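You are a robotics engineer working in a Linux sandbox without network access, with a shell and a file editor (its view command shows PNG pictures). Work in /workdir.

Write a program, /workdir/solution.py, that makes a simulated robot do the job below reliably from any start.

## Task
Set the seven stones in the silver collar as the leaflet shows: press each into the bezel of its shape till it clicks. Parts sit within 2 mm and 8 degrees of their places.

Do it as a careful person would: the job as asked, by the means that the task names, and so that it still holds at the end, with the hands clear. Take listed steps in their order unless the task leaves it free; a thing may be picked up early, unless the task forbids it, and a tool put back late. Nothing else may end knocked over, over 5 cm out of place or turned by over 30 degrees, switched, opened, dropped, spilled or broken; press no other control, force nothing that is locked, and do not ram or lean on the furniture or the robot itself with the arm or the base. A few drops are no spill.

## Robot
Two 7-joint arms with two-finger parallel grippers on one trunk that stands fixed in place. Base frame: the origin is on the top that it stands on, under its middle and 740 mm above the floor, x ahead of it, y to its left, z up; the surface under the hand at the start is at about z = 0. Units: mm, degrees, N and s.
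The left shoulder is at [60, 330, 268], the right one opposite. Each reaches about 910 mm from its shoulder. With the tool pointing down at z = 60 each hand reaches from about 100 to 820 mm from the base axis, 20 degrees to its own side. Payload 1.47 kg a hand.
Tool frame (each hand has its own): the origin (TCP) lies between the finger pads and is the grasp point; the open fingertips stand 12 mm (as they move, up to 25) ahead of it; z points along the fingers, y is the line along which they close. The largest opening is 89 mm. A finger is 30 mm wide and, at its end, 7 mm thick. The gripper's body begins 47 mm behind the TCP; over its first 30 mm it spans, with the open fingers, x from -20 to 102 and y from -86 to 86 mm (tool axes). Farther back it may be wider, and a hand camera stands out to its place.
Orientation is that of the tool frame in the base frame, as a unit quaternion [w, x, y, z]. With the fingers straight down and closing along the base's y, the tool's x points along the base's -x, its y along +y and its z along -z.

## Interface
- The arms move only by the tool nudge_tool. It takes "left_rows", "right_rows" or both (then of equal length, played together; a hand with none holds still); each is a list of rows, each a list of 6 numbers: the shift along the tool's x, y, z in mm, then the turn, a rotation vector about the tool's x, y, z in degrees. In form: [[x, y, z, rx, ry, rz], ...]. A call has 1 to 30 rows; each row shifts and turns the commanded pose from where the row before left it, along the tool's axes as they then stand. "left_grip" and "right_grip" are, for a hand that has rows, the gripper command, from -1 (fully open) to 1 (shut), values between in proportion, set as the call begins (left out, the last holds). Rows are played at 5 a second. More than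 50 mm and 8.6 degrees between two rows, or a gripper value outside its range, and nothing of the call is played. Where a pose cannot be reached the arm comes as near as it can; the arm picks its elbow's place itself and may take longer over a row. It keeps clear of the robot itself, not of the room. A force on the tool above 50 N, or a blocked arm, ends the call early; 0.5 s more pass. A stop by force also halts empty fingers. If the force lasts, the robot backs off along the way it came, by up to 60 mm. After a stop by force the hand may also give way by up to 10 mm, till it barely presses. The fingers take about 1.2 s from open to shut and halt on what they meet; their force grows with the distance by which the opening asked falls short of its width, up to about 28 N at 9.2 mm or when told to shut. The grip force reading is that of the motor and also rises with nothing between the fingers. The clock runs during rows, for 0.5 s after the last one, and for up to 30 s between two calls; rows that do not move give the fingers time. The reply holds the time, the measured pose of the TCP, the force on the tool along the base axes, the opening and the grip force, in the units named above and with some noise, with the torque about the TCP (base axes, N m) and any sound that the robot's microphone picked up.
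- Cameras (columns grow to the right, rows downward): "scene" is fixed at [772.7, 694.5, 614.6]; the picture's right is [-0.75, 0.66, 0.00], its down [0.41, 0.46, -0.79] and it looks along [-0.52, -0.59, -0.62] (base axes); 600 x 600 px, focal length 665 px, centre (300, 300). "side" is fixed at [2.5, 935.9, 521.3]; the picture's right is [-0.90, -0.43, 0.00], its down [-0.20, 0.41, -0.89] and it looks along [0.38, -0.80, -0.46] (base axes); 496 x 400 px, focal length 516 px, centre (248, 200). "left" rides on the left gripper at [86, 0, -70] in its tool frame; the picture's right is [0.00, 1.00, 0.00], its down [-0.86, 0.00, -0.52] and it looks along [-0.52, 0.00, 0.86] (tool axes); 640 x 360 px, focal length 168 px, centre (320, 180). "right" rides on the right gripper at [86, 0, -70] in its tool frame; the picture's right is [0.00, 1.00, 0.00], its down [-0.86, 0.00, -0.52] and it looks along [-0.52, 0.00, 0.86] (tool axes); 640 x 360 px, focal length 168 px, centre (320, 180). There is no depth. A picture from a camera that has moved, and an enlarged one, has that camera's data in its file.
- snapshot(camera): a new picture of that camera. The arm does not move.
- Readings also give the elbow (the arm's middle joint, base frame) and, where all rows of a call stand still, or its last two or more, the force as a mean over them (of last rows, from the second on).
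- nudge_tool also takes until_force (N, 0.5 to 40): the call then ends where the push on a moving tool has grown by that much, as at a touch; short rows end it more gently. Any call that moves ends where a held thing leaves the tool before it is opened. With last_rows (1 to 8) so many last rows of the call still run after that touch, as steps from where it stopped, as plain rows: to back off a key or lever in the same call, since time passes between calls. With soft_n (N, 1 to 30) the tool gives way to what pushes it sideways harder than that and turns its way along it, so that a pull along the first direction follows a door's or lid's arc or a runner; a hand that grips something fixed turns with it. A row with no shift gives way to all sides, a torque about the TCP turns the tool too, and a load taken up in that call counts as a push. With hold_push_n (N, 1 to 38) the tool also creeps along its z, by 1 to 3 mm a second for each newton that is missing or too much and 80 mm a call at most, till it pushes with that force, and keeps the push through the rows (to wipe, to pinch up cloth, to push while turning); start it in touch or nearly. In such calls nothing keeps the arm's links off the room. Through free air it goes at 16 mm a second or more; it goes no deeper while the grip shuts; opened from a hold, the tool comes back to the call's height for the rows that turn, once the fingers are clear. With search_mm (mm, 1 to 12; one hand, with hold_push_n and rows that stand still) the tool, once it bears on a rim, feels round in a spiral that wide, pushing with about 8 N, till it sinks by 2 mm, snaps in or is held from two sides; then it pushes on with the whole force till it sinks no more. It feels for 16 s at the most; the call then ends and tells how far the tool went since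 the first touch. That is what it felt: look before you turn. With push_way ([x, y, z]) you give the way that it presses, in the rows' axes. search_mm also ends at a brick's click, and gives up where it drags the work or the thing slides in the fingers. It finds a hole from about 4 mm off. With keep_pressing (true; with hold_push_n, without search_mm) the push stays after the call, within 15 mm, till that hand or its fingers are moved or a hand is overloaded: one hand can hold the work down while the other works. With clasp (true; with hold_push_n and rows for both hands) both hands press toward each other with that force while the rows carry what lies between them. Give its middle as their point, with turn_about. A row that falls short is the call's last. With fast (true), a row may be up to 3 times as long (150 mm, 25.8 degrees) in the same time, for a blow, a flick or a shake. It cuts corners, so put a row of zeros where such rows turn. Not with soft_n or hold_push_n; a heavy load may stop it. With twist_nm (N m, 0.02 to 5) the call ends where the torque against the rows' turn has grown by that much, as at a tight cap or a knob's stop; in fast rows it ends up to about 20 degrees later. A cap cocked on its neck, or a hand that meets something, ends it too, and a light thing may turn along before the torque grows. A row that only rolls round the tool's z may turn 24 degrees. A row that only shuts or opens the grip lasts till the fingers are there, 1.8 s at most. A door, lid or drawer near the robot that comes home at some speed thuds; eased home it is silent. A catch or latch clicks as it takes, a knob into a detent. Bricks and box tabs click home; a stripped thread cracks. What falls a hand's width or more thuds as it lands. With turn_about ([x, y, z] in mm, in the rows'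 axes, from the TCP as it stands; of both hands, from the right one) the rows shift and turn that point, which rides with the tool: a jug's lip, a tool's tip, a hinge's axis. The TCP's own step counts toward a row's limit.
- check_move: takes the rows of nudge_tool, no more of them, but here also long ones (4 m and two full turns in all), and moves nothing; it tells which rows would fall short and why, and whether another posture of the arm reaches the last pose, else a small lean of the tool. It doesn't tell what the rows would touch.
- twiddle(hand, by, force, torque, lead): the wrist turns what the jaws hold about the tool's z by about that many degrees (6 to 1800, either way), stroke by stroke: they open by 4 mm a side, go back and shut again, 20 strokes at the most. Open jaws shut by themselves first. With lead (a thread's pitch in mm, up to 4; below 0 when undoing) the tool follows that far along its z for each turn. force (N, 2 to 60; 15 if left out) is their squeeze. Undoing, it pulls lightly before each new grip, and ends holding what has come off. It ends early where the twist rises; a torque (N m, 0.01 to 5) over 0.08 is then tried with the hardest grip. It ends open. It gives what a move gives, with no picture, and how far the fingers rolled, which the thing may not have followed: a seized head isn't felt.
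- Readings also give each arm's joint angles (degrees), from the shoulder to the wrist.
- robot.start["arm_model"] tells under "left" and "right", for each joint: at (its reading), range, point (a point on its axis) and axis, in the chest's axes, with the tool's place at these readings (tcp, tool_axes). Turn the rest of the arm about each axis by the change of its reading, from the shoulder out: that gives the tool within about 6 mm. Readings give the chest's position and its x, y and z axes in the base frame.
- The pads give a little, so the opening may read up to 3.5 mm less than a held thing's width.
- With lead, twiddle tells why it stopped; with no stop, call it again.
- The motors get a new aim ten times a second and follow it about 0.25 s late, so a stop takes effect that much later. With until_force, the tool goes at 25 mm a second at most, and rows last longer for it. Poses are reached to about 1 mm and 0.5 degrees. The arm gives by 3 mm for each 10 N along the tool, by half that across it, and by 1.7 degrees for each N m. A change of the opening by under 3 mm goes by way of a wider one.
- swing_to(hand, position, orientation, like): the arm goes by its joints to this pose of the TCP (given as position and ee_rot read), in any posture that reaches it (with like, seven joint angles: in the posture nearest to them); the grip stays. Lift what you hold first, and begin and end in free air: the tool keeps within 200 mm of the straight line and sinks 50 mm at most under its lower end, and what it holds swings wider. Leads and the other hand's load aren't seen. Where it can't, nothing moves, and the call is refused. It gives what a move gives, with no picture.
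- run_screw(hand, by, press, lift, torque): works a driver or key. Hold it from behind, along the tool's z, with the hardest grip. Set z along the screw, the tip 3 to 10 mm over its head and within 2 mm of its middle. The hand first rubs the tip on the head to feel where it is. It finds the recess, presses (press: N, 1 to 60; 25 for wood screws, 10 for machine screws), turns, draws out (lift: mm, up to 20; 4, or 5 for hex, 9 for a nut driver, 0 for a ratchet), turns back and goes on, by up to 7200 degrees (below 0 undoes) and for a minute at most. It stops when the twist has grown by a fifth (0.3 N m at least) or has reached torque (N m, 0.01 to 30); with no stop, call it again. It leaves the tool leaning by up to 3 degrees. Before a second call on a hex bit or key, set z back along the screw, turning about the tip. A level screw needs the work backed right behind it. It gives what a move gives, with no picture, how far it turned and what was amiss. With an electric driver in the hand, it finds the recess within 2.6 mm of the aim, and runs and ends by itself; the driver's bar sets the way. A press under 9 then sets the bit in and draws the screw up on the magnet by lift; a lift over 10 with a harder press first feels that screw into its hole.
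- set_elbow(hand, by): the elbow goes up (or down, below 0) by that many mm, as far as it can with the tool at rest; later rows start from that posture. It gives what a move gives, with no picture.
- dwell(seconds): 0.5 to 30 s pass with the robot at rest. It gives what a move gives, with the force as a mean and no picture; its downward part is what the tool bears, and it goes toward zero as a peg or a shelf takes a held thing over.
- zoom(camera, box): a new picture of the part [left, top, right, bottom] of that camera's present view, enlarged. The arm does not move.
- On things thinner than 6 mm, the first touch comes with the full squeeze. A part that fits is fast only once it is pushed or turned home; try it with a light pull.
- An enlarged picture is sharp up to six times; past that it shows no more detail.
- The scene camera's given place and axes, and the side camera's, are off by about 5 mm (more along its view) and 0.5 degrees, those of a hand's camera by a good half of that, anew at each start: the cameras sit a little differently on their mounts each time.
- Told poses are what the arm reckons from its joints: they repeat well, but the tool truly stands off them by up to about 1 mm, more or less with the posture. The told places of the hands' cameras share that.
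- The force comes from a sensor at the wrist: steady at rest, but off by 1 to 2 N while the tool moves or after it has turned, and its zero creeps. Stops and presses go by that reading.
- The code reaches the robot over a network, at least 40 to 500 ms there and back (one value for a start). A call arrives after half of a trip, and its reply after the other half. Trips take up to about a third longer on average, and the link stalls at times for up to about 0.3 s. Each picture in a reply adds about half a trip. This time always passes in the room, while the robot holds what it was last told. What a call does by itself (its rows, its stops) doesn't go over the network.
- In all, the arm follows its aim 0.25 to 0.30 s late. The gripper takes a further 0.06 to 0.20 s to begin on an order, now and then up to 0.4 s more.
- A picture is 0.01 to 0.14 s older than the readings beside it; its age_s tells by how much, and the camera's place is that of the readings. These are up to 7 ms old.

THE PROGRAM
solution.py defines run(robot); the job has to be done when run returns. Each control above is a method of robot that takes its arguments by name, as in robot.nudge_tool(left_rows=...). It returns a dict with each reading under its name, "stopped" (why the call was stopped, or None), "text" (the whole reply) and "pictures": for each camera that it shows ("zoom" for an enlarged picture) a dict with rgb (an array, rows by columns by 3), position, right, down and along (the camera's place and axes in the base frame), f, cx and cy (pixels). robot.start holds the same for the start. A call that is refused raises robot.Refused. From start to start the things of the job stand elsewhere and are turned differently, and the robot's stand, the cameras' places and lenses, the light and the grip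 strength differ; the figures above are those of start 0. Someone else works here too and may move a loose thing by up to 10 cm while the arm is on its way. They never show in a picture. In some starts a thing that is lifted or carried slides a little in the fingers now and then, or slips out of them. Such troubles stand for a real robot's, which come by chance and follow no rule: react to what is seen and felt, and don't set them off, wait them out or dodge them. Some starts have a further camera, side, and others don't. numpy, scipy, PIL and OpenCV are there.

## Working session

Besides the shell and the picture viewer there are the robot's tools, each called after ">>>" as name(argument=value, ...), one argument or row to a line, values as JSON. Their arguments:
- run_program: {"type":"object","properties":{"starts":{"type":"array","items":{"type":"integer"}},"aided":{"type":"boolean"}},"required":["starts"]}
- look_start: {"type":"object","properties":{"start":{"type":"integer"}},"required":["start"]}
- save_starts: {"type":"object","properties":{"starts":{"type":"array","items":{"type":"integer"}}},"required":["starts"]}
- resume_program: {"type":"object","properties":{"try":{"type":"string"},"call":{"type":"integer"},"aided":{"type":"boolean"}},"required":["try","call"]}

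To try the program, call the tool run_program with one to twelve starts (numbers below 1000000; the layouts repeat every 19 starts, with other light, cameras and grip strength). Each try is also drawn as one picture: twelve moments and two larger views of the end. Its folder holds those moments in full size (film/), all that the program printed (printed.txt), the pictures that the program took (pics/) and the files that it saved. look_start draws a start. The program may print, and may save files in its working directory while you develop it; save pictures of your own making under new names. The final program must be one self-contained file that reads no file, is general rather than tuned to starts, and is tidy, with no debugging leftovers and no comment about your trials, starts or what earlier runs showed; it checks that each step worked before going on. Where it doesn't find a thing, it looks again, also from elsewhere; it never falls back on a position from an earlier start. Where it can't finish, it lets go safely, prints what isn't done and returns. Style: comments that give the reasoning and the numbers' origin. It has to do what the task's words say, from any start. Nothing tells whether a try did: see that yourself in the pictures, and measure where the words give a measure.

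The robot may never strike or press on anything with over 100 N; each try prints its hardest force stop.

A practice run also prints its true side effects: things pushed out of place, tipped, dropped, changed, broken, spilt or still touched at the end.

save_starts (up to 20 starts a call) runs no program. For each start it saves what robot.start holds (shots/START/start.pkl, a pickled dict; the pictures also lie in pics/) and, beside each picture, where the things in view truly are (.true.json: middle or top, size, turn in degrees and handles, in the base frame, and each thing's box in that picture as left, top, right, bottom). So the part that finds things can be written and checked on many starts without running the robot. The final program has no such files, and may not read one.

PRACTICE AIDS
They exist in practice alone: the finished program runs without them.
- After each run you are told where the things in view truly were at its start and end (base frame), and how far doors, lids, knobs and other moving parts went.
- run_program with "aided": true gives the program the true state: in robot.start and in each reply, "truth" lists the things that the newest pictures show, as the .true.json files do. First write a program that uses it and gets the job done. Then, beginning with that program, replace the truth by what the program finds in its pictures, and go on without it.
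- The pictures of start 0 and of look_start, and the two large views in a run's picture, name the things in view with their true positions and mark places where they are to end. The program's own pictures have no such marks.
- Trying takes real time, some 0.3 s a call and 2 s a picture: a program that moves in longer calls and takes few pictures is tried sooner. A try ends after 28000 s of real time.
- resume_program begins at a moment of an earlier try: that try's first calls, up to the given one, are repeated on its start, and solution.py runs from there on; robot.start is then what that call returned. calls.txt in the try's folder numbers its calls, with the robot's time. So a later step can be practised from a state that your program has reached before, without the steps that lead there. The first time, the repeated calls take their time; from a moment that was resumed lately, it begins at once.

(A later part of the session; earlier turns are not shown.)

>>> run_program(
  starts=[0],
  aided=true,
)

```text
start 0: the program ran to its end; ended at 13 s after 12 calls; force stops 0; side effects: none; picture: runs/002_start0/film.png
truly, at the start (base frame, mm): teardrop stone middle [461.0, -115.0, 11.0], turned 149.0 degrees; oval stone middle [454.0, 466.0, 6.0], turned -167.0 degrees; oval stone middle [369.0, -165.0, 10.0], turned 110.0 degrees; square stone middle [169.0, 432.0, 9.0], turned 1.0 degrees; square stone middle [223.0, 44.0, 6.0], turned -77.0 degrees; round stone middle [209.0, 198.0, 6.0], turned -171.0 degrees; round stone middle [186.0, 151.0, 6.0], turned 50.0 degrees; beige stone mat middle [412.0, -99.0, 3.0], turned -111.0 degrees; silver collar middle [363.0, 170.0, 25.0], turned -90.0 degrees; leaflet middle [597.0, 224.0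, 133.0], turned -86.0 degrees; beige stone mat middle [254.0, 431.0, 3.0], turned -66.0 degrees
truly, at the end (base frame, mm): teardrop stone middle [461.0, -115.0, 11.0], turned 149.0 degrees; oval stone middle [454.0, 466.0, 6.0], turned -167.0 degrees; oval stone middle [369.0, -165.0, 10.0], turned 110.0 degrees; square stone middle [169.0, 432.0, 9.0], turned 1.0 degrees; square stone middle [223.0, 44.0, 6.0], turned -77.0 degrees; round stone middle [209.0, 198.0, 6.0], turned -171.0 degrees; round stone middle [186.0, 151.0, 6.0], turned 50.0 degrees; silver collar middle [363.0, 170.0, 25.0], turned -90.0 degrees; beige stone mat middle [254.0, 431.0, 3.0], turned -66.0 degrees; beige stone mat middle [412.0, -99.0, 3.0], turned -111.0 degrees; leaflet middle [597.0, 224.0, 133.0], turned -86.0 degrees
, 178.8]), 'right': array([-1.9e-03,  1.0e+00,  7.0e-04]), 'down': array([0.8546, 0.0013, 0.5192]), 'along': array([ 0.5192,  0.0016, -0.8546]), 'f': 303.2, 'cx': 320.0, 'cy': 288.0, 'age_s': 0.051, 'rgb': (360, 640, 3)}
time: 7.5
left_position: [399.5, 200.7, 231.3]
left_ee_rot: [0.26, 0.001, 0.966, -0.003]
left_ft_force: [-0.1, 0.0, -0.3]
left_ft_torque: [0.02, -0.06, 0.01]
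left_grip_width: 88.9
left_grasp_force: 0.0
left_joint angles: [44.6, -42.0, -18.7, 159.5, -41.7, 40.1, -124.9]
left_elbow: [-40.9, 453.9, 518.9]
right_position: [418.8, -196.5, 279.9]
right_ee_rot: [0.0, -0.001, 1.0, 0.0]
right_ft_force: [0.1, -0.1, 0.3]
right_ft_torque: [0.02, 0.01, 0.0]
right_grip_width: 88.9
right_grasp_force: 0.0
right_joint angles: [80.4, -30.8, -49.1, 125.9, -23.4, 76.5, -138.7]
right_elbow: [79.0, -455.0, 537.0]
left joints allow a turn about the tool's z of: [60.0, -360.0]
chest position: [0.0, -0.1, 267.9]
chest axes: [[1.0, 0.0, 0.0], [0.0, 1.0, 0.0], [0.0, 0.0, 1.0]]
time: 10.2
left_position: [219.9, 169.5, 148.9]
left_ee_rot: [0.004, 0.0, 1.0, 0.003]
left_ft_force: [-0.1, 0.4, 0.1]
left_ft_torque: [-0.05, 0.0, -0.01]
left_grip_width: 88.9
left_grasp_force: 0.0
left_joint angles: [60.4, -49.9, -15.6, 168.5, -14.3, 61.1, -122.8]
left_elbow: [-21.9, 504.1, 494.9]
right_position: [418.8, -196.5, 279.9]
right_ee_rot: [0.0, -0.001, 1.0, 0.0]
right_ft_force: [0.0, -0.1, 0.3]
right_ft_torque: [0.01, 0.0, 0.0]
right_grip_width: 88.9
right_grasp_force: 0.1
right_joint angles: [80.4, -30.8, -49.1, 125.9, -23.4, 76.5, -138.7]
right_elbow: [79.0, -455.0, 537.0]
left joints allow a turn about the tool's z of: [100.0, -360.0]
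chest position: [0.0, -0.1, 267.9]
chest axes: [[1.0, 0.0, 0.0], [0.0, 1.0, 0.0], [0.0, 0.0, 1.0]]
time: 11.9
left_position: [219.7, 169.6, 49.8]
left_ee_rot: [-0.003, -0.001, 1.0, -0.001]
left_ft_force: [0.2, -0.4, -0.2]
left_ft_torque: [0.06, 0.01, -0.01]
left_grip_width: 88.9
left_grasp_force: 0.0
left_joint angles: [59.5, -28.9, -21.1, 176.6, -18.5, 32.2, -123.2]
left_elbow: [26.0, 425.1, 548.0]
right_position: [418.9, -196.6, 279.9]
right_ee_rot: [0.0, -0.001, 1.0, 0.0]
right_ft_force: [0.2, -0.1, 0.1]
right_ft_torque: [0.02, 0.02, 0.0]
right_grip_width: 88.9
right_grasp_force: 0.1
right_joint angles: [80.4, -30.8, -49.1, 125.9, -23.4, 76.5, -138.7]
right_elbow: [79.0, -455.0, 537.0]
left joints allow a turn about the tool's z of: [80.0, -270.0]
chest position: [0.0, -0.1, 267.9]
chest axes: [[1.0, 0.0, 0.0], [0.0, 1.0, 0.0], [0.0, 0.0, 1.0]]
```

```bash
cd /workdir; ls -R runs/002_start0; cat runs/002_start0/calls.txt; head -c 5000 runs/002_start0/printed.txt; cat runs/002_start0/pics/*zoom*.json
```

```text
runs/002_start0:
calls.txt
film
film.png
pics
printed.txt
solution.py

runs/002_start0/film:
00_0s.png
01_0s.png
02_6s.png
03_6s.png
04_6s.png
05_6s.png
06_12s.png
07_12s.png
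08_12s.png
09_12s.png
10_13s.png
11_13s.png

runs/002_start0/pics:
000_left.json
000_left.png
000_right.json
000_right.png
000_scene.json
000_scene.png
000_side.json
000_side.png
001_zoom.json
001_zoom.png
002_zoom.json
002_zoom.png
003_zoom.json
003_zoom.png
004_zoom.json
004_zoom.png
006_left.json
006_left.png
007_zoom.json
007_zoom.png
010_zoom.json
010_zoom.png
014_zoom.json
014_zoom.png
1 0.2 s zoom
2 0.9 s zoom
3 1.5 s zoom
4 2.1 s zoom
5 4.5 s nudge_tool
6 5.0 s snapshot
7 5.5 s zoom
8 7.5 s nudge_tool
9 8.0 s zoom
10 10.2 s nudge_tool
11 11.9 s nudge_tool
12 12.4 s zoom
dict_keys(['stopped', 'text', '1.74 times; it has an f, cx and cy of its own', 'truth', 'pictures']) 1.74 times; it has an f, cx and cy of its own
time: 4.5
left_position: [349.8, 169.7, 109.5]
left_ee_rot: [-0.002, 0.0, 1.0, 0.001]
left_ft_force: [-0.1, 0.0, 0.0]
left_ft_torque: [0.0, -0.02, 0.0]
left_grip_width: 88.9
left_grasp_force: 0.1
left_joint angles: [60.0, -17.9, -32.2, 154.1, -14.1, 42.3, -140.4]
left_elbow: [60.0, 385.0, 561.0]
right_position: [418.8, -196.5, 279.9]
right_ee_rot: [0.0, -0.001, 1.0, 0.0]
right_ft_force: [-0.1, -0.1, 0.4]
right_ft_torque: [0.02, -0.02, 0.01]
right_grip_width: 88.9
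right_grasp_force: 0.0
right_joint angles: [80.4, -30.8, -49.1, 125.9, -23.4, 76.5, -138.7]
right_elbow: [79.0, -455.0, 537.0]
left joints allow a turn about the tool's z of: [70.0, -330.0]
chest position: [0.0, -0.1, 267.9]
chest axes: [[1.0, 0.0001, 0.0], [-0.0001, 1.0, 0.0], [0.0, 0.0, 1.0]] dict_keys(['stopped', 'text', 'time', 'left_position', 'left_ee_rot', 'left_ft_force', 'left_ft_torque', 'left_grip_width', 'left_grasp_force', 'left_joint angles', 'left_elbow', 'right_position', 'right_ee_rot', 'right_ft_force', 'right_ft_torque', 'right_grip_width', 'right_grasp_force', 'right_joint angles', 'right_elbow', "left joints allow a turn about the tool's z of", 'chest position', 'chest axes', 'truth', 'pictures']) dict_keys([])
[{'name': 'teardrop stone', 'centre': [461.0, -115.0, 11.0], 'size': [27.0, 37.0, 13.0], 'yaw': 149.0, 'tilt': 0, 'foot_top_z': [5.0, 18.0]}, {'name': 'oval stone', 'centre': [454.0, 466.0, 6.0], 'size': [20.0, 28.0, 13.0], 'yaw': -167.0, 'tilt': 0, 'foot_top_z': [0.0, 13.0]}, {'name': 'oval stone', 'centre': [369.0, -165.0, 10.0], 'size': [20.0, 28.0, 13.0], 'yaw': 110.0, 'tilt': 19, 'foot_top_z': [-2.0, 21.0]}, {'name': 'square stone', 'centre': [169.0, 432.0, 9.0], 'size': [27.0, 27.0, 13.0], 'yaw': 1.0, 'tilt': 15, 'foot_top_z': [-1.0, 20.0]}, {'name': 'square stone', 'centre': [223.0, 44.0, 6.0], 'size': [27.0, 27.0, 13.0], 'yaw': -77.0, 'tilt': 0, 'foot_top_z': [0.0, 13.0]}, {'name': 'round stone', 'centre': [209.0, 198.0, 6.0], 'size': [18.0, 18.0, 13.0], 'yaw': -171.0, 'tilt': 0, 'foot_top_z': [0.0, 13.0]}, {'name': 'round stone', 'centre': [186.0, 151.0, 6.0], 'size': [18.0, 18.0, 13.0], 'yaw': 50.0, 'tilt': 0, 'foot_top_z': [0.0, 13.0]}, {'name': 'silver collar', 'centre': [363.0, 170.0, 25.0], 'size': [191.0, 185.0, 7.0], 'yaw': -90.0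, 'tilt': 0, 'foot_top_z': [21.0, 28.0]}, {'name': 'leaflet', 'centre': [597.0, 224.0, 133.0], 'size': [420.0, 193.0, 265.0], 'yaw': -86.0, 'tilt': 0, 'foot_top_z': [0.0, 265.0]}, {'name': 'beige stone mat', 'centre': [412.0, -99.0, 3.0], 'size': [140.0, 140.0, 5.0], 'yaw': -111.0, 'tilt': 0, 'foot_top_z': [0.0, 5.0]}, {'name': 'beige stone mat', 'centre': [254.0, 431.0, 3.0], 'size': [140.0, 140.0, 5.0], 'yaw': -66.0, 'tilt': 0, 'foot_top_z': [0.0, 5.0]}]
{'position': array([263.6, 170.4, 178.8]), 'right': array([-1.9e-03,  1.0e+00,  7.0e-04]), 'down': array([0.8546, 0.0013, 0.5192]), 'along': array([ 0.5192,  0.0016, -0.8546]), 'f': 303.2, 'cx': 320.0, 'cy': 288.0, 'age_s': 0.051, 'rgb': (360, 640, 3)}
time: 7.5
left_position: [399.5, 200.7, 231.3]
left_ee_rot: [0.26, 0.001, 0.966, -0.003]
left_ft_force: [-0.1, 0.0, -0.3]
left_ft_torque: [0.02, -0.06, 0.01]
left_grip_width: 88.9
left_grasp_force: 0.0
left_joint angles: [44.6, -42.0, -18.7, 159.5, -41.7, 40.1, -124.9]
left_elbow: [-40.9, 453.9, 518.9]
right_position: [418.8, -196.5, 279.9]
right_ee_rot: [0.0, -0.001, 1.0, 0.0]
right_ft_force: [0.1, -0.1, 0.3]
right_ft_torque: [0.02, 0.01, 0.0]
right_grip_width: 88.9
right_grasp_force: 0.0
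right_joint angles: [80.4, -30.8, -49.1, 125.9, -23.4, 76.5, -138.7]
right_elbow: [79.0, -455.0, 537.0]
left joints allow a turn about the tool's z of: [60.0, -360.0]
chest position: [0.0, -0.1, 267.9]
chest axes: [[1.0, 0.0, 0.0], [0.0, 1.0, 0.0], [0.0, 0.0, 1.0]]
time: 10.2
left_position: [219.9, 169.5, 148.9]
left_ee_rot: [0.004, 0.0, 1.0, 0.003]
left_ft_force: [-0.1, 0.4, 0.1]
left_ft_torque: [-0.05, 0.0, -0.01]
left_grip_width: 88.9
left_grasp_force: 0.0
left_joint angles: [60.4, -49.9, -15.6, 168.5, -14.3, 61.1, -122.8]
left_elbow: [-21.9, 504.1, 494.9]
right_position: [418.8, -196.5, 279.9]
right_ee_rot: [0.0, -0.001, 1.0, 0.0]
right_ft_force: [0.0, -0.1, 0.3]
right_ft_torque: [0.01, 0.0, 0.0]
right_grip_width: 88.9
right_grasp_force: 0.1
right_joint angles: [80.4, -30.8, -49.1, 125.9, -23.4, 76.5, -138.7]
right_elbow: [79.0, -455.0, 537.0]
left joints allow a turn about the tool's z of: [100.0, -360.0]
chest position: [0.0, -0.1, 267.9]
chest axes: [[1.0, 0.0, 0.0], [0.0, 1.0, 0.0], [0.0, 0.0, 1.0]]
time: 11.9
left_position: [219.7, 169.6, 49.8]
left_ee_rot: [-0.003, -0.001, 1.0, -0.001]
left_ft_force: [0.2, -0.4, -0.2]
left_ft_torque: [0.06, 0.01, -0.01]
left_grip_width: 88.9
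left_grasp_force: 0.0
left_joint angles: [59.5, -28.9, -21.1, 176.6, -18.5, 32.2, -123.2]
left_elbow: [26.0, 425.1, 548.0]
right_position: [418.9, -196.6, 279.9]
right_e{"position": [2.5, 935.9, 521.3], "right": [-0.9016, -0.4326, 0.0], "down": [-0.1987, 0.4142, -0.8882], "along": [0.3842, -0.8008, -0.4594], "f": 897.1, "cx": 431.3, "cy": 243.5, "age_s": 0.122}{"position": [2.5, 935.9, 521.3], "right": [-0.9016, -0.4326, 0.0], "down": [-0.1987, 0.4142, -0.8882], "along": [0.3842, -0.8008, -0.4594], "f": 1794.2, "cx": 841.0, "cy": 347.8, "age_s": 0.115}{"position": [2.5, 935.9, 521.3], "right": [-0.9016, -0.4326, 0.0], "down": [-0.1987, 0.4142, -0.8882], "along": [0.3842, -0.8008, -0.4594], "f": 1794.2, "cx": 562.8, "cy": 452.2, "age_s": 0.094}{"position": [2.5, 935.9, 521.3], "right": [-0.9016, -0.4326, 0.0], "down": [-0.1987, 0.4142, -0.8882], "along": [0.3842, -0.8008, -0.4594], "f": 1794.2, "cx": 667.1, "cy": 104.3, "age_s": 0.077}{"position": [263.6, 170.4, 178.8], "right": [-0.0019, 1.0, 0.0007], "down": [0.8546, 0.0013, 0.5192], "along": [0.5192, 0.0016, -0.8546], "f": 303.2, "cx": 320.0, "cy": 288.0, "age_s": 0.051}{"position": [290.0, 200.7, 247.2], "right": [0.0006, 1.0, -0.0035], "down": [0.4799, 0.0028, 0.8773], "along": [0.8773, -0.0021, -0.4799], "f": 252.7, "cx": 320.0, "cy": 180.0, "age_s": 0.033}{"position": [134.2, 169.3, 119.2], "right": [-0.0027, 1.0, -0.0015], "down": [0.8577, 0.0031, 0.5142], "along": [0.5142, 0.0001, -0.8577], "f": 505.4, "cx": 320.0, "cy": 270.0, "age_s": 0.044}
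```

```bash
cd /workdir; cat > dev/mont.py <<'E'
import sys
from PIL import Image, ImageDraw
# mont.py out cols scale files...
out,cols,sc=sys.argv[1],int(sys.argv[2]),float(sys.argv[3])
fs=sys.argv[4:]
ims=[Image.open(f).convert('RGB') for f in fs]
ims=[m.resize((int(m.width*sc),int(m.height*sc)),Image.LANCZOS) for m in ims]
w=max(m.width for m in ims);h=max(m.height for m in ims)
W=Image.new('RGB',(w*cols,h*((len(ims)+cols-1)//cols)))
for i,m in enumerate(ims):
    ImageDraw.Draw(m).text((2,2),'/'.join(fs[i].split('/')[-3::2]),fill=(255,255,0))
    W.paste(m,((i%cols)*w,(i//cols)*h))
W.save(out)
E
cd runs/002_start0/pics; python3 /workdir/dev/mont.py /workdir/dev/a.png 2 1.5 00[1-4]_zoom.png;  python3 /workdir/dev/mont.py /workdir/dev/b.png 2 1.4 006_left.png 007_zoom.png 010_zoom.png 014_zoom.png
```

```text
(no output)
```

View /workdir/dev/a.png

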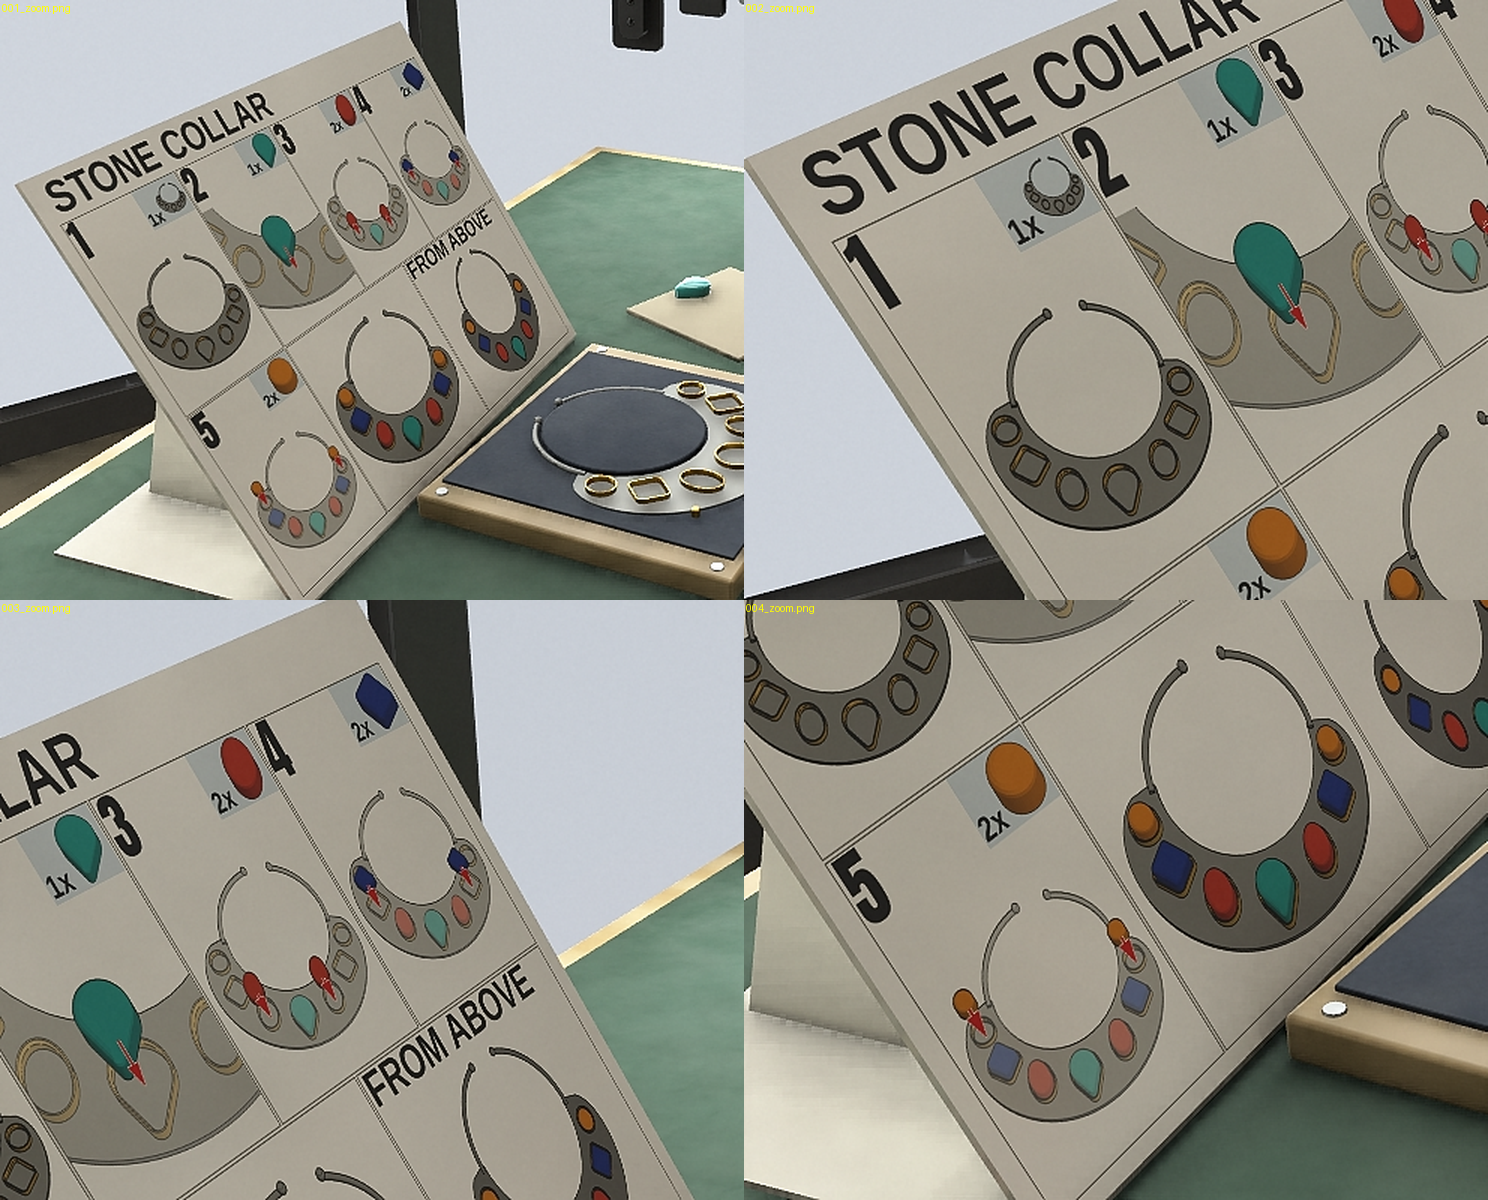

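View /workdir/dev/b.png

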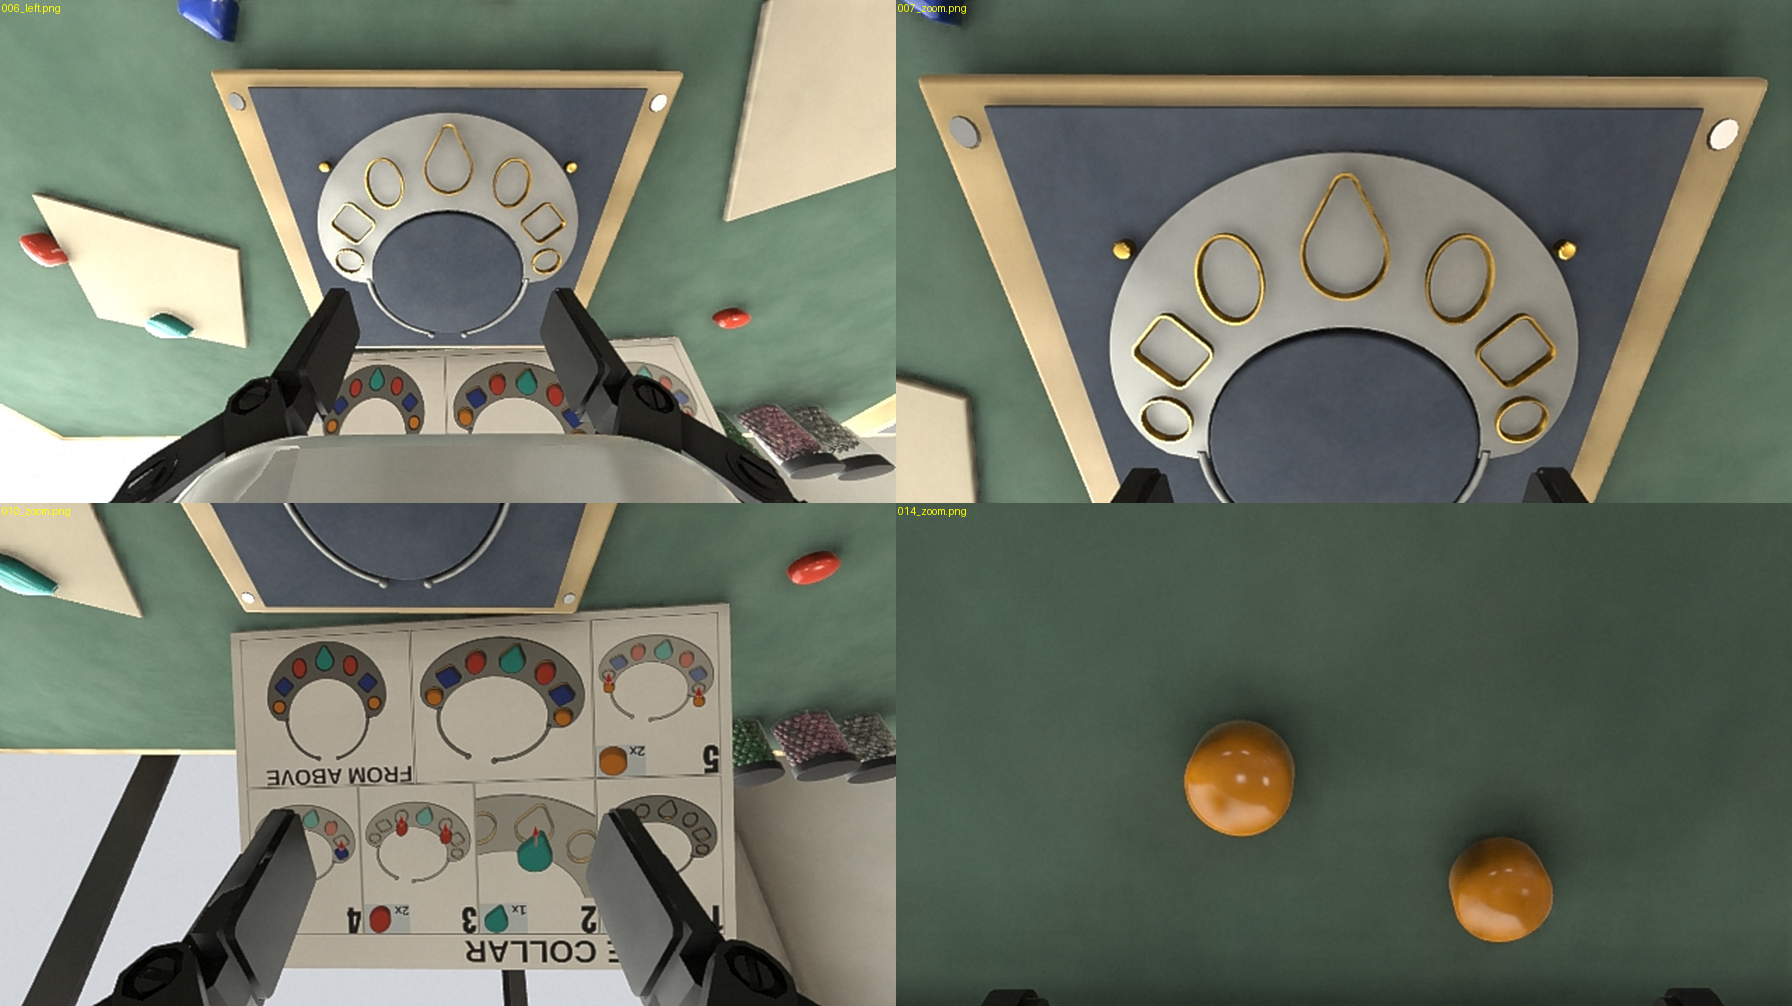

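```bash
cd /workdir; cat > dev/base.py <<'E'
import numpy as np, pickle, time
from scipy.spatial.transform import Rotation as Rot
LOG=open('log.txt','w')
def log(*a): print(*a,file=LOG,flush=True)
np.set_printoptions(precision=2,suppress=True,linewidth=200)
def pose(r,h):
    q=r[h+'_ee_rot']; return np.array(r[h+'_position'],float),Rot.from_quat([q[1],q[2],q[3],q[0]]).as_matrix()
def down(psi,lean=0): return Rot.from_euler('z',psi,degrees=True).as_matrix()@np.diag([1.,-1,-1])@Rot.from_euler('y',lean,degrees=True).as_matrix()
CAM=np.array([86,0,-69.2])
class H:
    def __init__(s,robot,h):
        s.robot=robot;s.h=h;s.r=robot.start;s.p,s.R=pose(s.r,h);s.shots=[]
    def nudge(s,rows,grip=None,**k):
        if grip is not None:k[s.h+'_grip']=float(grip)
        s.r=s.robot.nudge_tool(**{s.h+'_rows':[[float(x) for x in r] for r in rows]},**k)
        return s.r
    def sync(s): s.p,s.R=pose(s.r,s.h)
    def show(s,tag=''):
        p,R=pose(s.r,s.h);r=s.r
        extra={k:v for k,v in r.items() if not(k.startswith('left_') or k.startswith('right_') or k in('text','truth','pictures','time','chest position','chest axes') or 'allow' in k) and v is not None}
        log(tag,r['time'],p,'err',p-s.p,np.degrees(Rot.from_matrix(R@s.R.T).as_rotvec()),'F',r[s.h+'_ft_force'],'w',r[s.h+'_grip_width'],r[s.h+'_grasp_force'],extra)
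    def go(s,p1,R1=None,step=40,still=0,**k):
        p1=np.array(p1,float);p,R=s.p,s.R
        if R1 is None:R1=R
        rv=Rot.from_matrix(R.T@R1).as_rotvec()
        n=int(max(1,np.ceil(np.linalg.norm(p1-p)/step),np.ceil(np.degrees(np.linalg.norm(rv))/8)))
        rows=[list((R@Rot.from_rotvec(rv*i/n).as_matrix()).T@(p1-p)/n)+list(np.degrees(rv)/n) for i in range(n)]+[[0]*6]*still
        s.nudge(rows,**k);s.p,s.R=p1,R1;s.show('go')
        return s.r
    def zoom(s,P,k,tag):
        p,R=pose(s.r,s.h);c=R.T@(np.array(P)-p)-CAM
        z=c@[-.52,0,.854];u=320+168.5*c[1]/z;v=180+168.5*(c@[-.854,0,-.52])/z
        w,hh=320/k,180/k;u=np.clip(u,w,640-w);v=np.clip(v,hh,360-hh)
        r=s.robot.zoom(camera=s.h,box=[float(u-w),float(v-hh),float(u+w),float(v+hh)])
        d=dict(r['pictures']['zoom']);d.update(tag=tag,p=p,R=R,w=s.r[s.h+'_grip_width'],truth=r.get('truth'),q=s.r[s.h+'_joint angles']);s.shots.append(d)
    def save(s): pickle.dump(s.shots,open(f'shots_{s.h}.pkl','wb'))
def g(w): return 1-2*w/88.9
E
cat dev/base.py > solution.py; cat >> solution.py <<'E'
def run(robot):
    L=H(robot,'left');Rr=H(robot,'right')
    def view(h,P,psi,dist,elev,k,tag,lean=0):
        P=np.array(P,float);R=down(psi,lean);e=np.radians(elev);a=np.radians(psi)
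        c=P+dist*np.array([np.cos(e)*np.cos(a),np.cos(e)*np.sin(a),np.sin(e)])
        h.go(c-R@CAM,R); h.nudge([[0]*6]*2);h.show('  still');h.zoom(P,k,tag)
    C=[325,170,25]
    for psi,d,el,k in [(180,150,85,2.3),(180,200,70,3.5),(225,150,70,2),(270,150,70,2),(315,150,70,2),(360,150,70,2.5),(405,150,70,2),(450,150,70,2),(360,220,80,3),(270,170,50,2.5),(180,170,45,3)]:
        view(L,C,psi,d,el,k,'collar')
    for P in ([295,170,25],[305,130,25],[345,105,25],[345,235,25],[305,210,25]):
        view(L,P,180,125,75,6,'bezel')
    L.go([300,170,150],down(180))
    for w in (60,40,27,20,10,0,88.9):
        L.nudge([[0]*6]*5,grip=g(w));L.show(f'grip {w}');L.zoom(L.p+L.R@[0,0,15],3 if w>30 else 6,'finger')
    L.go([300,100,150],down(270))
    for psi,d,el,lean in [(270,130,88,0),(315,130,55,0),(360,130,55,0),(373,150,20,-30),(328,150,20,-30)]:
        view(L,[223,44,6],psi,d,el,6,'square',lean)
    L.go([300,100,150],down(330))
    for psi,d,el,lean in [(270,130,88,0),(270,130,55,0),(270,150,20,-30)]:
        view(L,[186,151,6],psi,d,el,6,'round',lean)
    L.go([350,150,150],down(330));L.go([400,450,150],down(400))
    for psi,d,el,lean in [(400,130,88,0),(373,130,55,0),(373,150,20,-30),(463,130,55,0),(463,150,20,-30)]:
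        view(L,[454,466,6],psi,d,el,6,'oval',lean)
    L.go([400,450,200],down(400))
    for psi,d,el,lean in [(180,130,88,0),(149,130,55,0),(149,150,25,-30),(200,130,55,0),(215,150,20,-30)]:
        view(Rr,[461,-115,11],psi,d,el,6,'tear',lean)
    Rr.go([350,-300,100],down(180))
    Rr.nudge([[0]*6]*5,grip=g(20));Rr.show()
    Rr.go([350,-300,35],down(180))
    Rr.go([350,-300,18],down(180),step=1,until_force=3);log(Rr.r['text'])
    Rr.nudge([[0]*6]*3);Rr.show('still');log(Rr.r['text'])
    Rr.nudge([[0,0,-10,0,0,0]]+[[0]*6]*3);Rr.show('up10')
    Rr.sync();Rr.go([350,-300,100],down(180))
    log(robot.check_move(right_rows=[[-300,0,0,0,0,0],[-150,0,0,0,0,0],[450,0,0,0,0,0],[0,0,0,0,0,-120]]))
    log(robot.check_move(right_rows=[[100,0,0,0,0,0],[100,0,0,0,0,0]]))
    log(robot.check_move(right_rows=[[10,0,0,0,0,0]]))
    L.save();Rr.save()
E
```

```text
(no output)
```

>>> run_program(
  starts=[0],
)

```text
start 0: the program ran to its end; ended at 196 s after 132 calls; force stops 0; side effects: none; picture: runs/003_start0/film.png
truly, at the start (base frame, mm): teardrop stone middle [461.0, -115.0, 11.0], turned 149.0 degrees; oval stone middle [454.0, 466.0, 6.0], turned -167.0 degrees; oval stone middle [369.0, -165.0, 10.0], turned 110.0 degrees; square stone middle [169.0, 432.0, 9.0], turned 1.0 degrees; square stone middle [223.0, 44.0, 6.0], turned -77.0 degrees; round stone middle [209.0, 198.0, 6.0], turned -171.0 degrees; round stone middle [186.0, 151.0, 6.0], turned 50.0 degrees; beige stone mat middle [412.0, -99.0, 3.0], turned -111.0 degrees; silver collar middle [363.0, 170.0, 25.0], turned -90.0 degrees; leaflet middle [597.0, 224.0, 133.0], turned -86.0 degrees; beige stone mat middle [254.0, 431.0, 3.0], turned -66.0 degrees
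truly, at the end (base frame, mm): teardrop stone middle [461.0, -115.0, 11.0], turned 149.0 degrees; oval stone middle [454.0, 466.0, 6.0], turned -167.0 degrees; oval stone middle [369.0, -165.0, 10.0], turned 110.0 degrees; square stone middle [169.0, 432.0, 9.0], turned 1.0 degrees; square stone middle [223.0, 44.0, 6.0], turned -77.0 degrees; round stone middle [209.0, 198.0, 6.0], turned -171.0 degrees; round stone middle [186.0, 151.0, 6.0], turned 50.0 degrees; beige stone mat middle [412.0, -99.0, 3.0], turned -111.0 degrees; beige stone mat middle [254.0, 431.0, 3.0], turned -66.0 degrees; leaflet middle [610.0, 226.0, 133.0], turned -89.0 degrees; silver collar middle [363.0, 170.0, 25.0], turned -90.0 degrees; green stock tub middle [681.0, 570.0, 35.0], turned -90.0 degrees; pink stock tub middle [661.0, 638.0, 35.0], turned -90.0 degrees; white stock tub middle [667.0, 706.0, 35.0], turned -90.0 degrees
```

```bash
cd /workdir; ls runs/003_start0 . ; cat runs/003_start0/log.txt | cut -c1-900 | awk 'NR<16 || NR>34' | grep -v '^left_\|^chest'
```

```text
.:
dev
pics
runs
shots
solution.py
start0

runs/003_start0:
calls.txt
film
film.png
log.txt
pics
printed.txt
shots_left.pkl
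shots_right.pkl
solution.py
go 2.1 [397.8 170.2 105.5] err [-0.13  0.2   0.27] [0.   0.11 0.11] F [-0.2, 0.1, 0.1] w 88.9 0.0 {}
  still 3.5 [397.8 170.1 105.6] err [-0.13  0.1   0.37] [0. 0. 0.] F [0.0, 0.4, 0.0] w 88.9 0.1 {}
go 5.5 [342.8 170.5 143.5] err [ 0.2   0.5  -0.24] [-0.11 -0.23  0.  ] F [0.2, 0.0, -0.1] w 88.9 0.1 {}
  still 6.9 [343.  170.4 143.6] err [ 0.4   0.4  -0.14] [0. 0. 0.] F [0.2, -0.1, -0.4] w 88.9 0.1 {}
go 9.8 [349.2 194.2  96.7] err [-0.33 -0.33 -0.05] [-0.26  0.02  0.03] F [0.5, 0.1, -0.4] w 88.9 0.0 {}
  still 11.2 [349.4 194.1  97. ] err [-0.13 -0.43  0.25] [-0.36 -0.03 -0.08] F [0.4, 0.0, -0.1] w 88.9 0.1 {}
go 14.1 [324.6 204.3  96.6] err [-0.4  -0.4  -0.15] [-0.24 -0.08  0.16] F [0.4, -0.2, -0.5] w 88.9 0.1 {}
  still 15.4 [325.1 204.5  96.8] err [ 0.1  -0.2   0.05] [-0.24 -0.08  0.16] F [0.1, -0.3, -0.9] w 88.9 0.1 {}
go 18.1 [300.5 194.7  97.2] err [0.03 0.17 0.45] [ 0.02 -0.26  0.33] F [0.7, 0.4, -0.9] w 88.9 0.0 {}
  still 19.6 [300.4 194.7  97. ] err [-0.07  0.17  0.25] [ 0.06 -0.15  0.08] F [0.5, -0.1, -1.0] w 88.9 0.1 {}
go 22.3 [290.5 169.4  97.5] err [ 0.2  -0.6   0.75] [ 0.23 -0.    0.  ] F [0.7, -0.1, -1.1] w 88.9 0.2 {}
  still 23.7 [290.4 169.6  97.3] err [ 0.1  -0.4   0.55] [ 0.23 -0.   -0.23] F [0.4, -0.1, -0.8] w 88.9 0.2 {}
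go 26.4 [300.7 145.1  97.2] err [ 0.23 -0.37  0.45] [0.11 0.04 0.03] F [0.0, -0.2, -0.9] w 88.9 0.1 {}
  still 27.7 [300.6 145.2  97.3] err [ 0.13 -0.27  0.55] [ 0.11  0.04 -0.08] F [0.4, -0.1, -0.6] w 88.9 0.0 {}
go 30.4 [325.4 134.8  97. ] err [ 0.4  -0.5   0.25] [ 0.16 -0.    0.32] F [0.4, -0.4, -0.8] w 88.9 0.0 {}
grip 40 73.0 [299.6 170.2 150.5] err [-0.4  0.2  0.5] [-0.23 -0.11  0.11] F [0.0, -0.1, 0.2] w 40.0 0.0 {}
grip 27 75.9 [299.7 170.2 150.5] err [-0.3  0.2  0.5] [-0.23 -0.11  0.11] F [-0.1, 0.0, 0.0] w 26.6 0.0 {}
grip 20 78.7 [299.6 170.2 150.4] err [-0.4  0.2  0.4] [-0.23 -0.11  0.11] F [-0.2, 0.1, -0.1] w 20.2 0.0 {}
grip 10 81.5 [299.6 170.2 150.4] err [-0.4  0.2  0.4] [-0.23 -0.11  0.11] F [-0.2, -0.1, 0.0] w 10.1 0.1 {}
grip 0 84.5 [299.6 170.2 150.4] err [-0.4  0.2  0.4] [-0.23 -0.11  0.11] F [-0.2, 0.0, -0.1] w 0.0 22.2 {}
grip 88.9 88.2 [299.6 170.1 150.3] err [-0.4  0.1  0.3] [-0.23 -0.11  0.11] F [-0.1, 0.1, -0.3] w 88.9 0.2 {}
go 92.2 [300.1 100.2 150.8] err [0.1 0.2 0.8] [ 0.32 -0.    0.16] F [0.6, -0.2, -0.7] w 88.9 0.0 {}
go 93.8 [223.1 125.1  67.3] err [ 0.1  -0.36  0.58] [ 0.24 -0.08  0.  ] F [0.2, -0.1, -0.8] w 88.9 0.1 {}
  still 95.2 [222.6 125.4  67.4] err [-0.4  -0.06  0.68] [ 0.16 -0.    0.  ] F [0.4, -0.3, -0.7] w 88.9 0.0 {}
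go 98.1 [214.2  51.7  43.8] err [-0.71 -0.39  0.51] [0.09 0.21 0.08] F [0.2, -0.6, -0.7] w 88.9 0.1 {}
  still 99.5 [214.2  51.9  43.9] err [-0.71 -0.19  0.61] [-0.06  0.15 -0.03] F [0.3, -0.7, -0.8] w 88.9 0.1 {}
go 102.2 [212.1  44.   43.8] err [0.54 0.   0.51] [-0.11  0.23  0.23] F [0.6, -0.2, -1.0] w 88.9 0.1 {}
  still 103.7 [212.   44.3  43.8] err [0.44 0.3  0.51] [-0.11  0.23  0.  ] F [0.7, -0.4, -0.9] w 88.9 0.1 {}
go 106.2 [253.8  51.3  41.1] err [-0.26  0.13  0.73] [-0.03 -0.25  0.1 ] F [0.4, -0.1, -0.7] w 88.9 0.1 {}
  still 107.7 [253.7  51.3  41. ] err [-0.36  0.13  0.63] [-0.03 -0.25  0.1 ] F [0.2, -0.5, -0.7] w 88.9 0.1 {}
go 110.4 [250.1  27.3  40.9] err [0.07 0.19 0.53] [ 0.05 -0.24  0.11] F [0.3, -0.3, -0.7] w 88.9 0.0 {}
  still 111.7 [250.   27.4  40.9] err [-0.03  0.29  0.53] [ 0.07 -0.27  0.25] F [0.2, -0.3, -0.5] w 88.9 0.0 {}
go 114.2 [299.9 100.4 150.7] err [-0.1  0.4  0.7] [-0.11  0.03 -0.13] F [0.8, -0.3, -1.1] w 88.9 0.1 {}
go 117.2 [186.7 230.5  68.2] err [ 0.7  -1.96  1.48] [-0.32  0.16 -0.08] F [0.3, -0.3, -0.7] w 88.9 0.0 {}
  still 118.8 [187.  231.5  68. ] err [ 1.   -0.96  1.28] [0.16 0.32 0.08] F [0.4, -0.4, -0.8] w 88.9 0.1 {}
go 120.8 [186.2 163.5  43.6] err [0.2  1.06 0.31] [0.41 0.24 0.16] F [0.2, 0.0, -0.4] w 88.9 0.0 {}
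  still 122.1 [186.1 163.2  43.8] err [0.1  0.76 0.51] [0.   0.16 0.16] F [0.3, -0.2, -0.6] w 88.9 0.0 {}
go 124.5 [185.9 120.   40.6] err [-0.1   0.88  0.23] [-0.16 -0.2   0.11] F [0.0, -0.2, -0.7] w 88.9 0.2 {}
  still 125.9 [186.  119.9  40.7] err [0.   0.78 0.33] [-0.34 -0.18  0.04] F [-0.1, -0.4, -0.5] w 88.9 0.1 {}
go 129.2 [350.3 150.4 151.2] err [0.3 0.4 1.2] [-0.03 -0.11  0.2 ] F [0.6, -0.1, -1.1] w 88.9 0.1 {}
go 132.7 [400.4 449.8 150.9] err [ 0.4 -0.2  0.9] [ 0.08 -0.22 -0.23] F [0.1, -0.5, -0.8] w 88.9 0.1 {}
go 135.0 [391.8 414.4  67.7] err [0.2  0.76 0.98] [ 0.04 -0.11 -0.12] F [0.5, -0.3, -0.8] w 88.9 0.0 {}
  still 136.4 [391.8 414.5  67.7] err [0.2  0.86 0.98] [ 0.04 -0.11 -0.12] F [0.4, -0.2, -0.5] w 88.9 0.0 {}
go 138.9 [442.9 464.8  43.8] err [0.04 1.37 0.51] [ 0.24 -0.09 -0.14] F [0.0, -0.2, -0.7] w 88.9 0.1 {}
  still 140.2 [442.8 464.6  43.9] err [-0.06  1.17  0.61] [ 0.25 -0.2  -0.03] F [0.3, -0.2, -0.8] w 88.9 0.1 {}
go 143.5 [484.3 473.6  40.6] err [-0.76  0.43  0.23] [-0.05 -0.37 -0.01] F [0.1, -0.2, -0.5] w 88.9 0.0 {}
  still 144.8 [484.3 473.7  40.6] err [-0.76  0.53  0.23] [-0.02 -0.36  0.1 ] F [-0.1, -0.7, -0.7] w 88.9 0.1 {}
go 148.9 [455.8 455.4  42.9] err [-0.77  0.54 -0.39] [0.07 0.09 0.07] F [0.2, -0.4, -0.9] w 88.9 0.0 {}
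  still 150.2 [456.  455.1  43.1] err [-0.57  0.24 -0.19] [ 0.16  0.02 -0.09] F [0.2, 0.1, -0.7] w 88.9 0.1 {}
go 152.8 [446.4 497.5  40.8] err [-0.43  0.44  0.43] [ 0.15 -0.22 -0.07] F [0.3, -0.2, -0.4] w 88.9 0.0 {}
  still 154.1 [446.4 497.4  40.7] err [-0.43  0.34  0.33] [ 0.26 -0.13 -0.1 ] F [0.1, -0.4, -0.6] w 88.9 0.2 {}
go 157.5 [399.7 449.6 200. ] err [-0.3 -0.4  0. ] [ 0.23 -0.28 -0.23] F [0.3, -0.3, -0.9] w 88.9 0.0 {}
go 160.0 [ 543.  -116.3   72.6] err [ 0.54 -1.3   0.88] [0. 0. 0.] F [0.6, -0.4, 0.7] w 88.9 0.1 {}
  still 161.4 [ 543.1 -115.4   72.2] err [ 0.64 -0.4   0.48] [ 0.11 -0.11  0.11] F [0.0, -0.6, 0.1] w 88.9 0.1 {}
go 163.9 [ 471.1 -120.7   49. ] err [0.3  0.19 0.71] [ 0.16 -0.28 -0.1 ] F [0.0, 0.1, -0.4] w 88.9 0.0 {}
  still 165.2 [ 471.2 -120.9   48.9] err [ 0.4  -0.01  0.61] [ 0.16 -0.28 -0.1 ] F [-0.1, 0.1, -0.5] w 88.9 0.0 {}
go 167.6 [ 438.4 -102.    57.8] err [ 0.43 -0.84  0.34] [ 0.11  0.14 -0.2 ] F [-2.5, -0.3, -0.9] w 88.9 0.0 {}
  still 168.9 [ 438.5 -101.5   58. ] err [ 0.53 -0.34  0.54] [ 0.11  0.14 -0.2 ] F [-2.8, -0.3, -1.0] w 88.9 0.1 {}
go 172.1 [ 471.6 -110.6   49.1] err [-0.15  0.49  0.81] [-0.34 -0.06  0.15] F [0.5, -0.7, 0.3] w 88.9 0.0 {}
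  still 173.5 [ 471.8 -110.9   48.9] err [0.05 0.19 0.61] [-0.11 -0.02 -0.08] F [0.1, -0.6, 0.6] w 88.9 0.1 {}
go 176.1 [ 434.7 -133.    45.7] err [-0.19  0.28  0.33] [-0.08  0.1  -0.2 ] F [-1.1, -0.3, 0.4] w 88.9 0.1 {}
  still 177.6 [ 435.4 -133.5   45.5] err [ 0.51 -0.22  0.13] [ 0.06  0.02 -0.18] F [-1.4, -0.7, 0.4] w 88.9 0.0 {}
go 181.8 [ 349.1 -300.3  101. ] err [-0.9 -0.3  1. ] [ 0.23 -0.11  0.  ] F [-0.4, -0.5, 0.2] w 88.9 0.0 {}
 185.0 [ 349.2 -300.3  100.4] err [-0.8 -0.3  0.4] [ 0.11 -0.    0.  ] F [-0.2, -0.2, 0.3] w 19.4 0.0 {}
go 186.4 [ 349.3 -299.8   35.5] err [-0.7  0.2  0.5] [0.11 0.11 0.  ] F [0.0, -0.2, 0.3] w 19.4 0.1 {}
go 189.8 [ 350.1 -299.8   25.4] err [0.1 0.2 7.4] [ 0.11 -0.    0.  ] F [0.0, -0.4, 0.4] w 19.4 0.0 {'stopped': "stopped in row 12 (right hand): the force on the tool changed by as much as was asked; the commanded pose now lies on the row's line, as far along as the tool got", 'stopped in row 12 (right hand)': "the force on the tool changed by as much as was asked; the commanded pose now lies on the row's line, as far along as the tool got"}
time: 189.8
right_position: [350.1, -299.8, 25.4]
right_ee_rot: [0.0, 0.0, 1.0, 0.001]
right_ft_force: [0.0, -0.4, 0.4]
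right_ft_torque: [0.04, 0.01, 0.0]
right_grip_width: 19.4
right_grasp_force: 0.0
right_joint angles: [66.1, 41.5, -77.0, 142.2, -117.8, -47.0, -59.1]
right_elbow: [189.0, -164.9, 480.0]
right joints allow a turn about the tool's z of: [240.0, -170.0]
stopped in row 12 (right hand): the force on the tool changed by as much as was asked; the commanded pose now lies on the row's line, as far along as the tool got
still 191.3 [ 350.1 -299.7   25.4] err [0.1 0.3 7.4] [ 0.11 -0.    0.  ] F [0.0, -0.2, 0.1] w 19.4 0.0 {}
time: 191.3
right_position: [350.1, -299.7, 25.4]
right_ee_rot: [0.0, 0.0, 1.0, 0.001]
right_ft_force: [0.0, -0.2, 0.1]
right_mean force: [-0.03, -0.37, 0.19]
right_ft_torque: [0.01, 0.0, 0.0]
right_grip_width: 19.4
right_grasp_force: 0.0
right_joint angles: [66.1, 41.5, -77.0, 142.2, -117.8, -47.0, -59.1]
right_elbow: [189.0, -164.9, 480.0]
right joints allow a turn about the tool's z of: [240.0, -170.0]
up10 193.1 [ 349.8 -299.8   35.3] err [-0.2  0.2 17.3] [ 0.11 -0.    0.  ] F [-0.1, -0.4, -0.2] w 19.4 0.0 {}
go 194.4 [ 349.6 -300.2  100.3] err [-0.4 -0.2  0.3] [ 0.11 -0.11  0.  ] F [0.2, 0.0, -0.3] w 19.4 0.0 {}
{'stopped': None, 'text': 'right hand would fall short: row 1, 2, 3 (row 1: the arm is stretched; short by 20.0 mm and 0.0 degrees; another posture of the arm reaches the last pose)', 'right hand would fall short': 'row 1, 2, 3 (row 1: the arm is stretched; short by 20.0 mm and 0.0 degrees; another posture of the arm reaches the last pose)', 'pictures': {}}
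{'stopped': None, 'text': "right hand would fall short: row 2 (row 2: the arm would meet the robot's body; short by 76.0 mm and 0.0 degrees; no clear posture reaches the last pose from here)", 'right hand would fall short': "row 2 (row 2: the arm would meet the robot's body; short by 76.0 mm and 0.0 degrees; no clear posture reaches the last pose from here)", 'pictures': {}}
{'stopped': None, 'text': 'every row is in reach', 'every row is in reach': '', 'pictures': {}}
```

```bash
cd /workdir; cat > dev/sheet.py <<'E'
import numpy as np,cv2
def sheet(ims,cols,out,scale=1,labels=None):
    h=max(i.shape[0] for i in ims);w=max(i.shape[1] for i in ims)
    W=np.zeros((h*((len(ims)+cols-1)//cols),w*cols,3),np.uint8)
    for k,m in enumerate(ims):
        if m.ndim==2:m=np.dstack([m]*3)
        m=np.ascontiguousarray(m).copy()
        cv2.putText(m,str(labels[k]) if labels else str(k),(3,14),0,.5,(255,255,0),1)
        W[(k//cols)*h:(k//cols)*h+m.shape[0],(k%cols)*w:(k%cols)*w+m.shape[1]]=m
    if scale!=1:W=cv2.resize(W,None,fx=scale,fy=scale,interpolation=cv2.INTER_AREA)
    cv2.imwrite(out,W[...,::-1])
E
cd dev; python3 -c "
import pickle;from sheet import *
L=pickle.load(open('../runs/003_start0/shots_left.pkl','rb'));R=pickle.load(open('../runs/003_start0/shots_right.pkl','rb'))
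sheet([s['rgb'][30:330,130:510] for s in L+R if s['tag'] in('square','round','oval','tear')],5,'a.png')
sheet([s['rgb'] for s in L if s['tag'] in('bezel','finger')][:9],3,'b.png')
"
```

```text
(no output)
```

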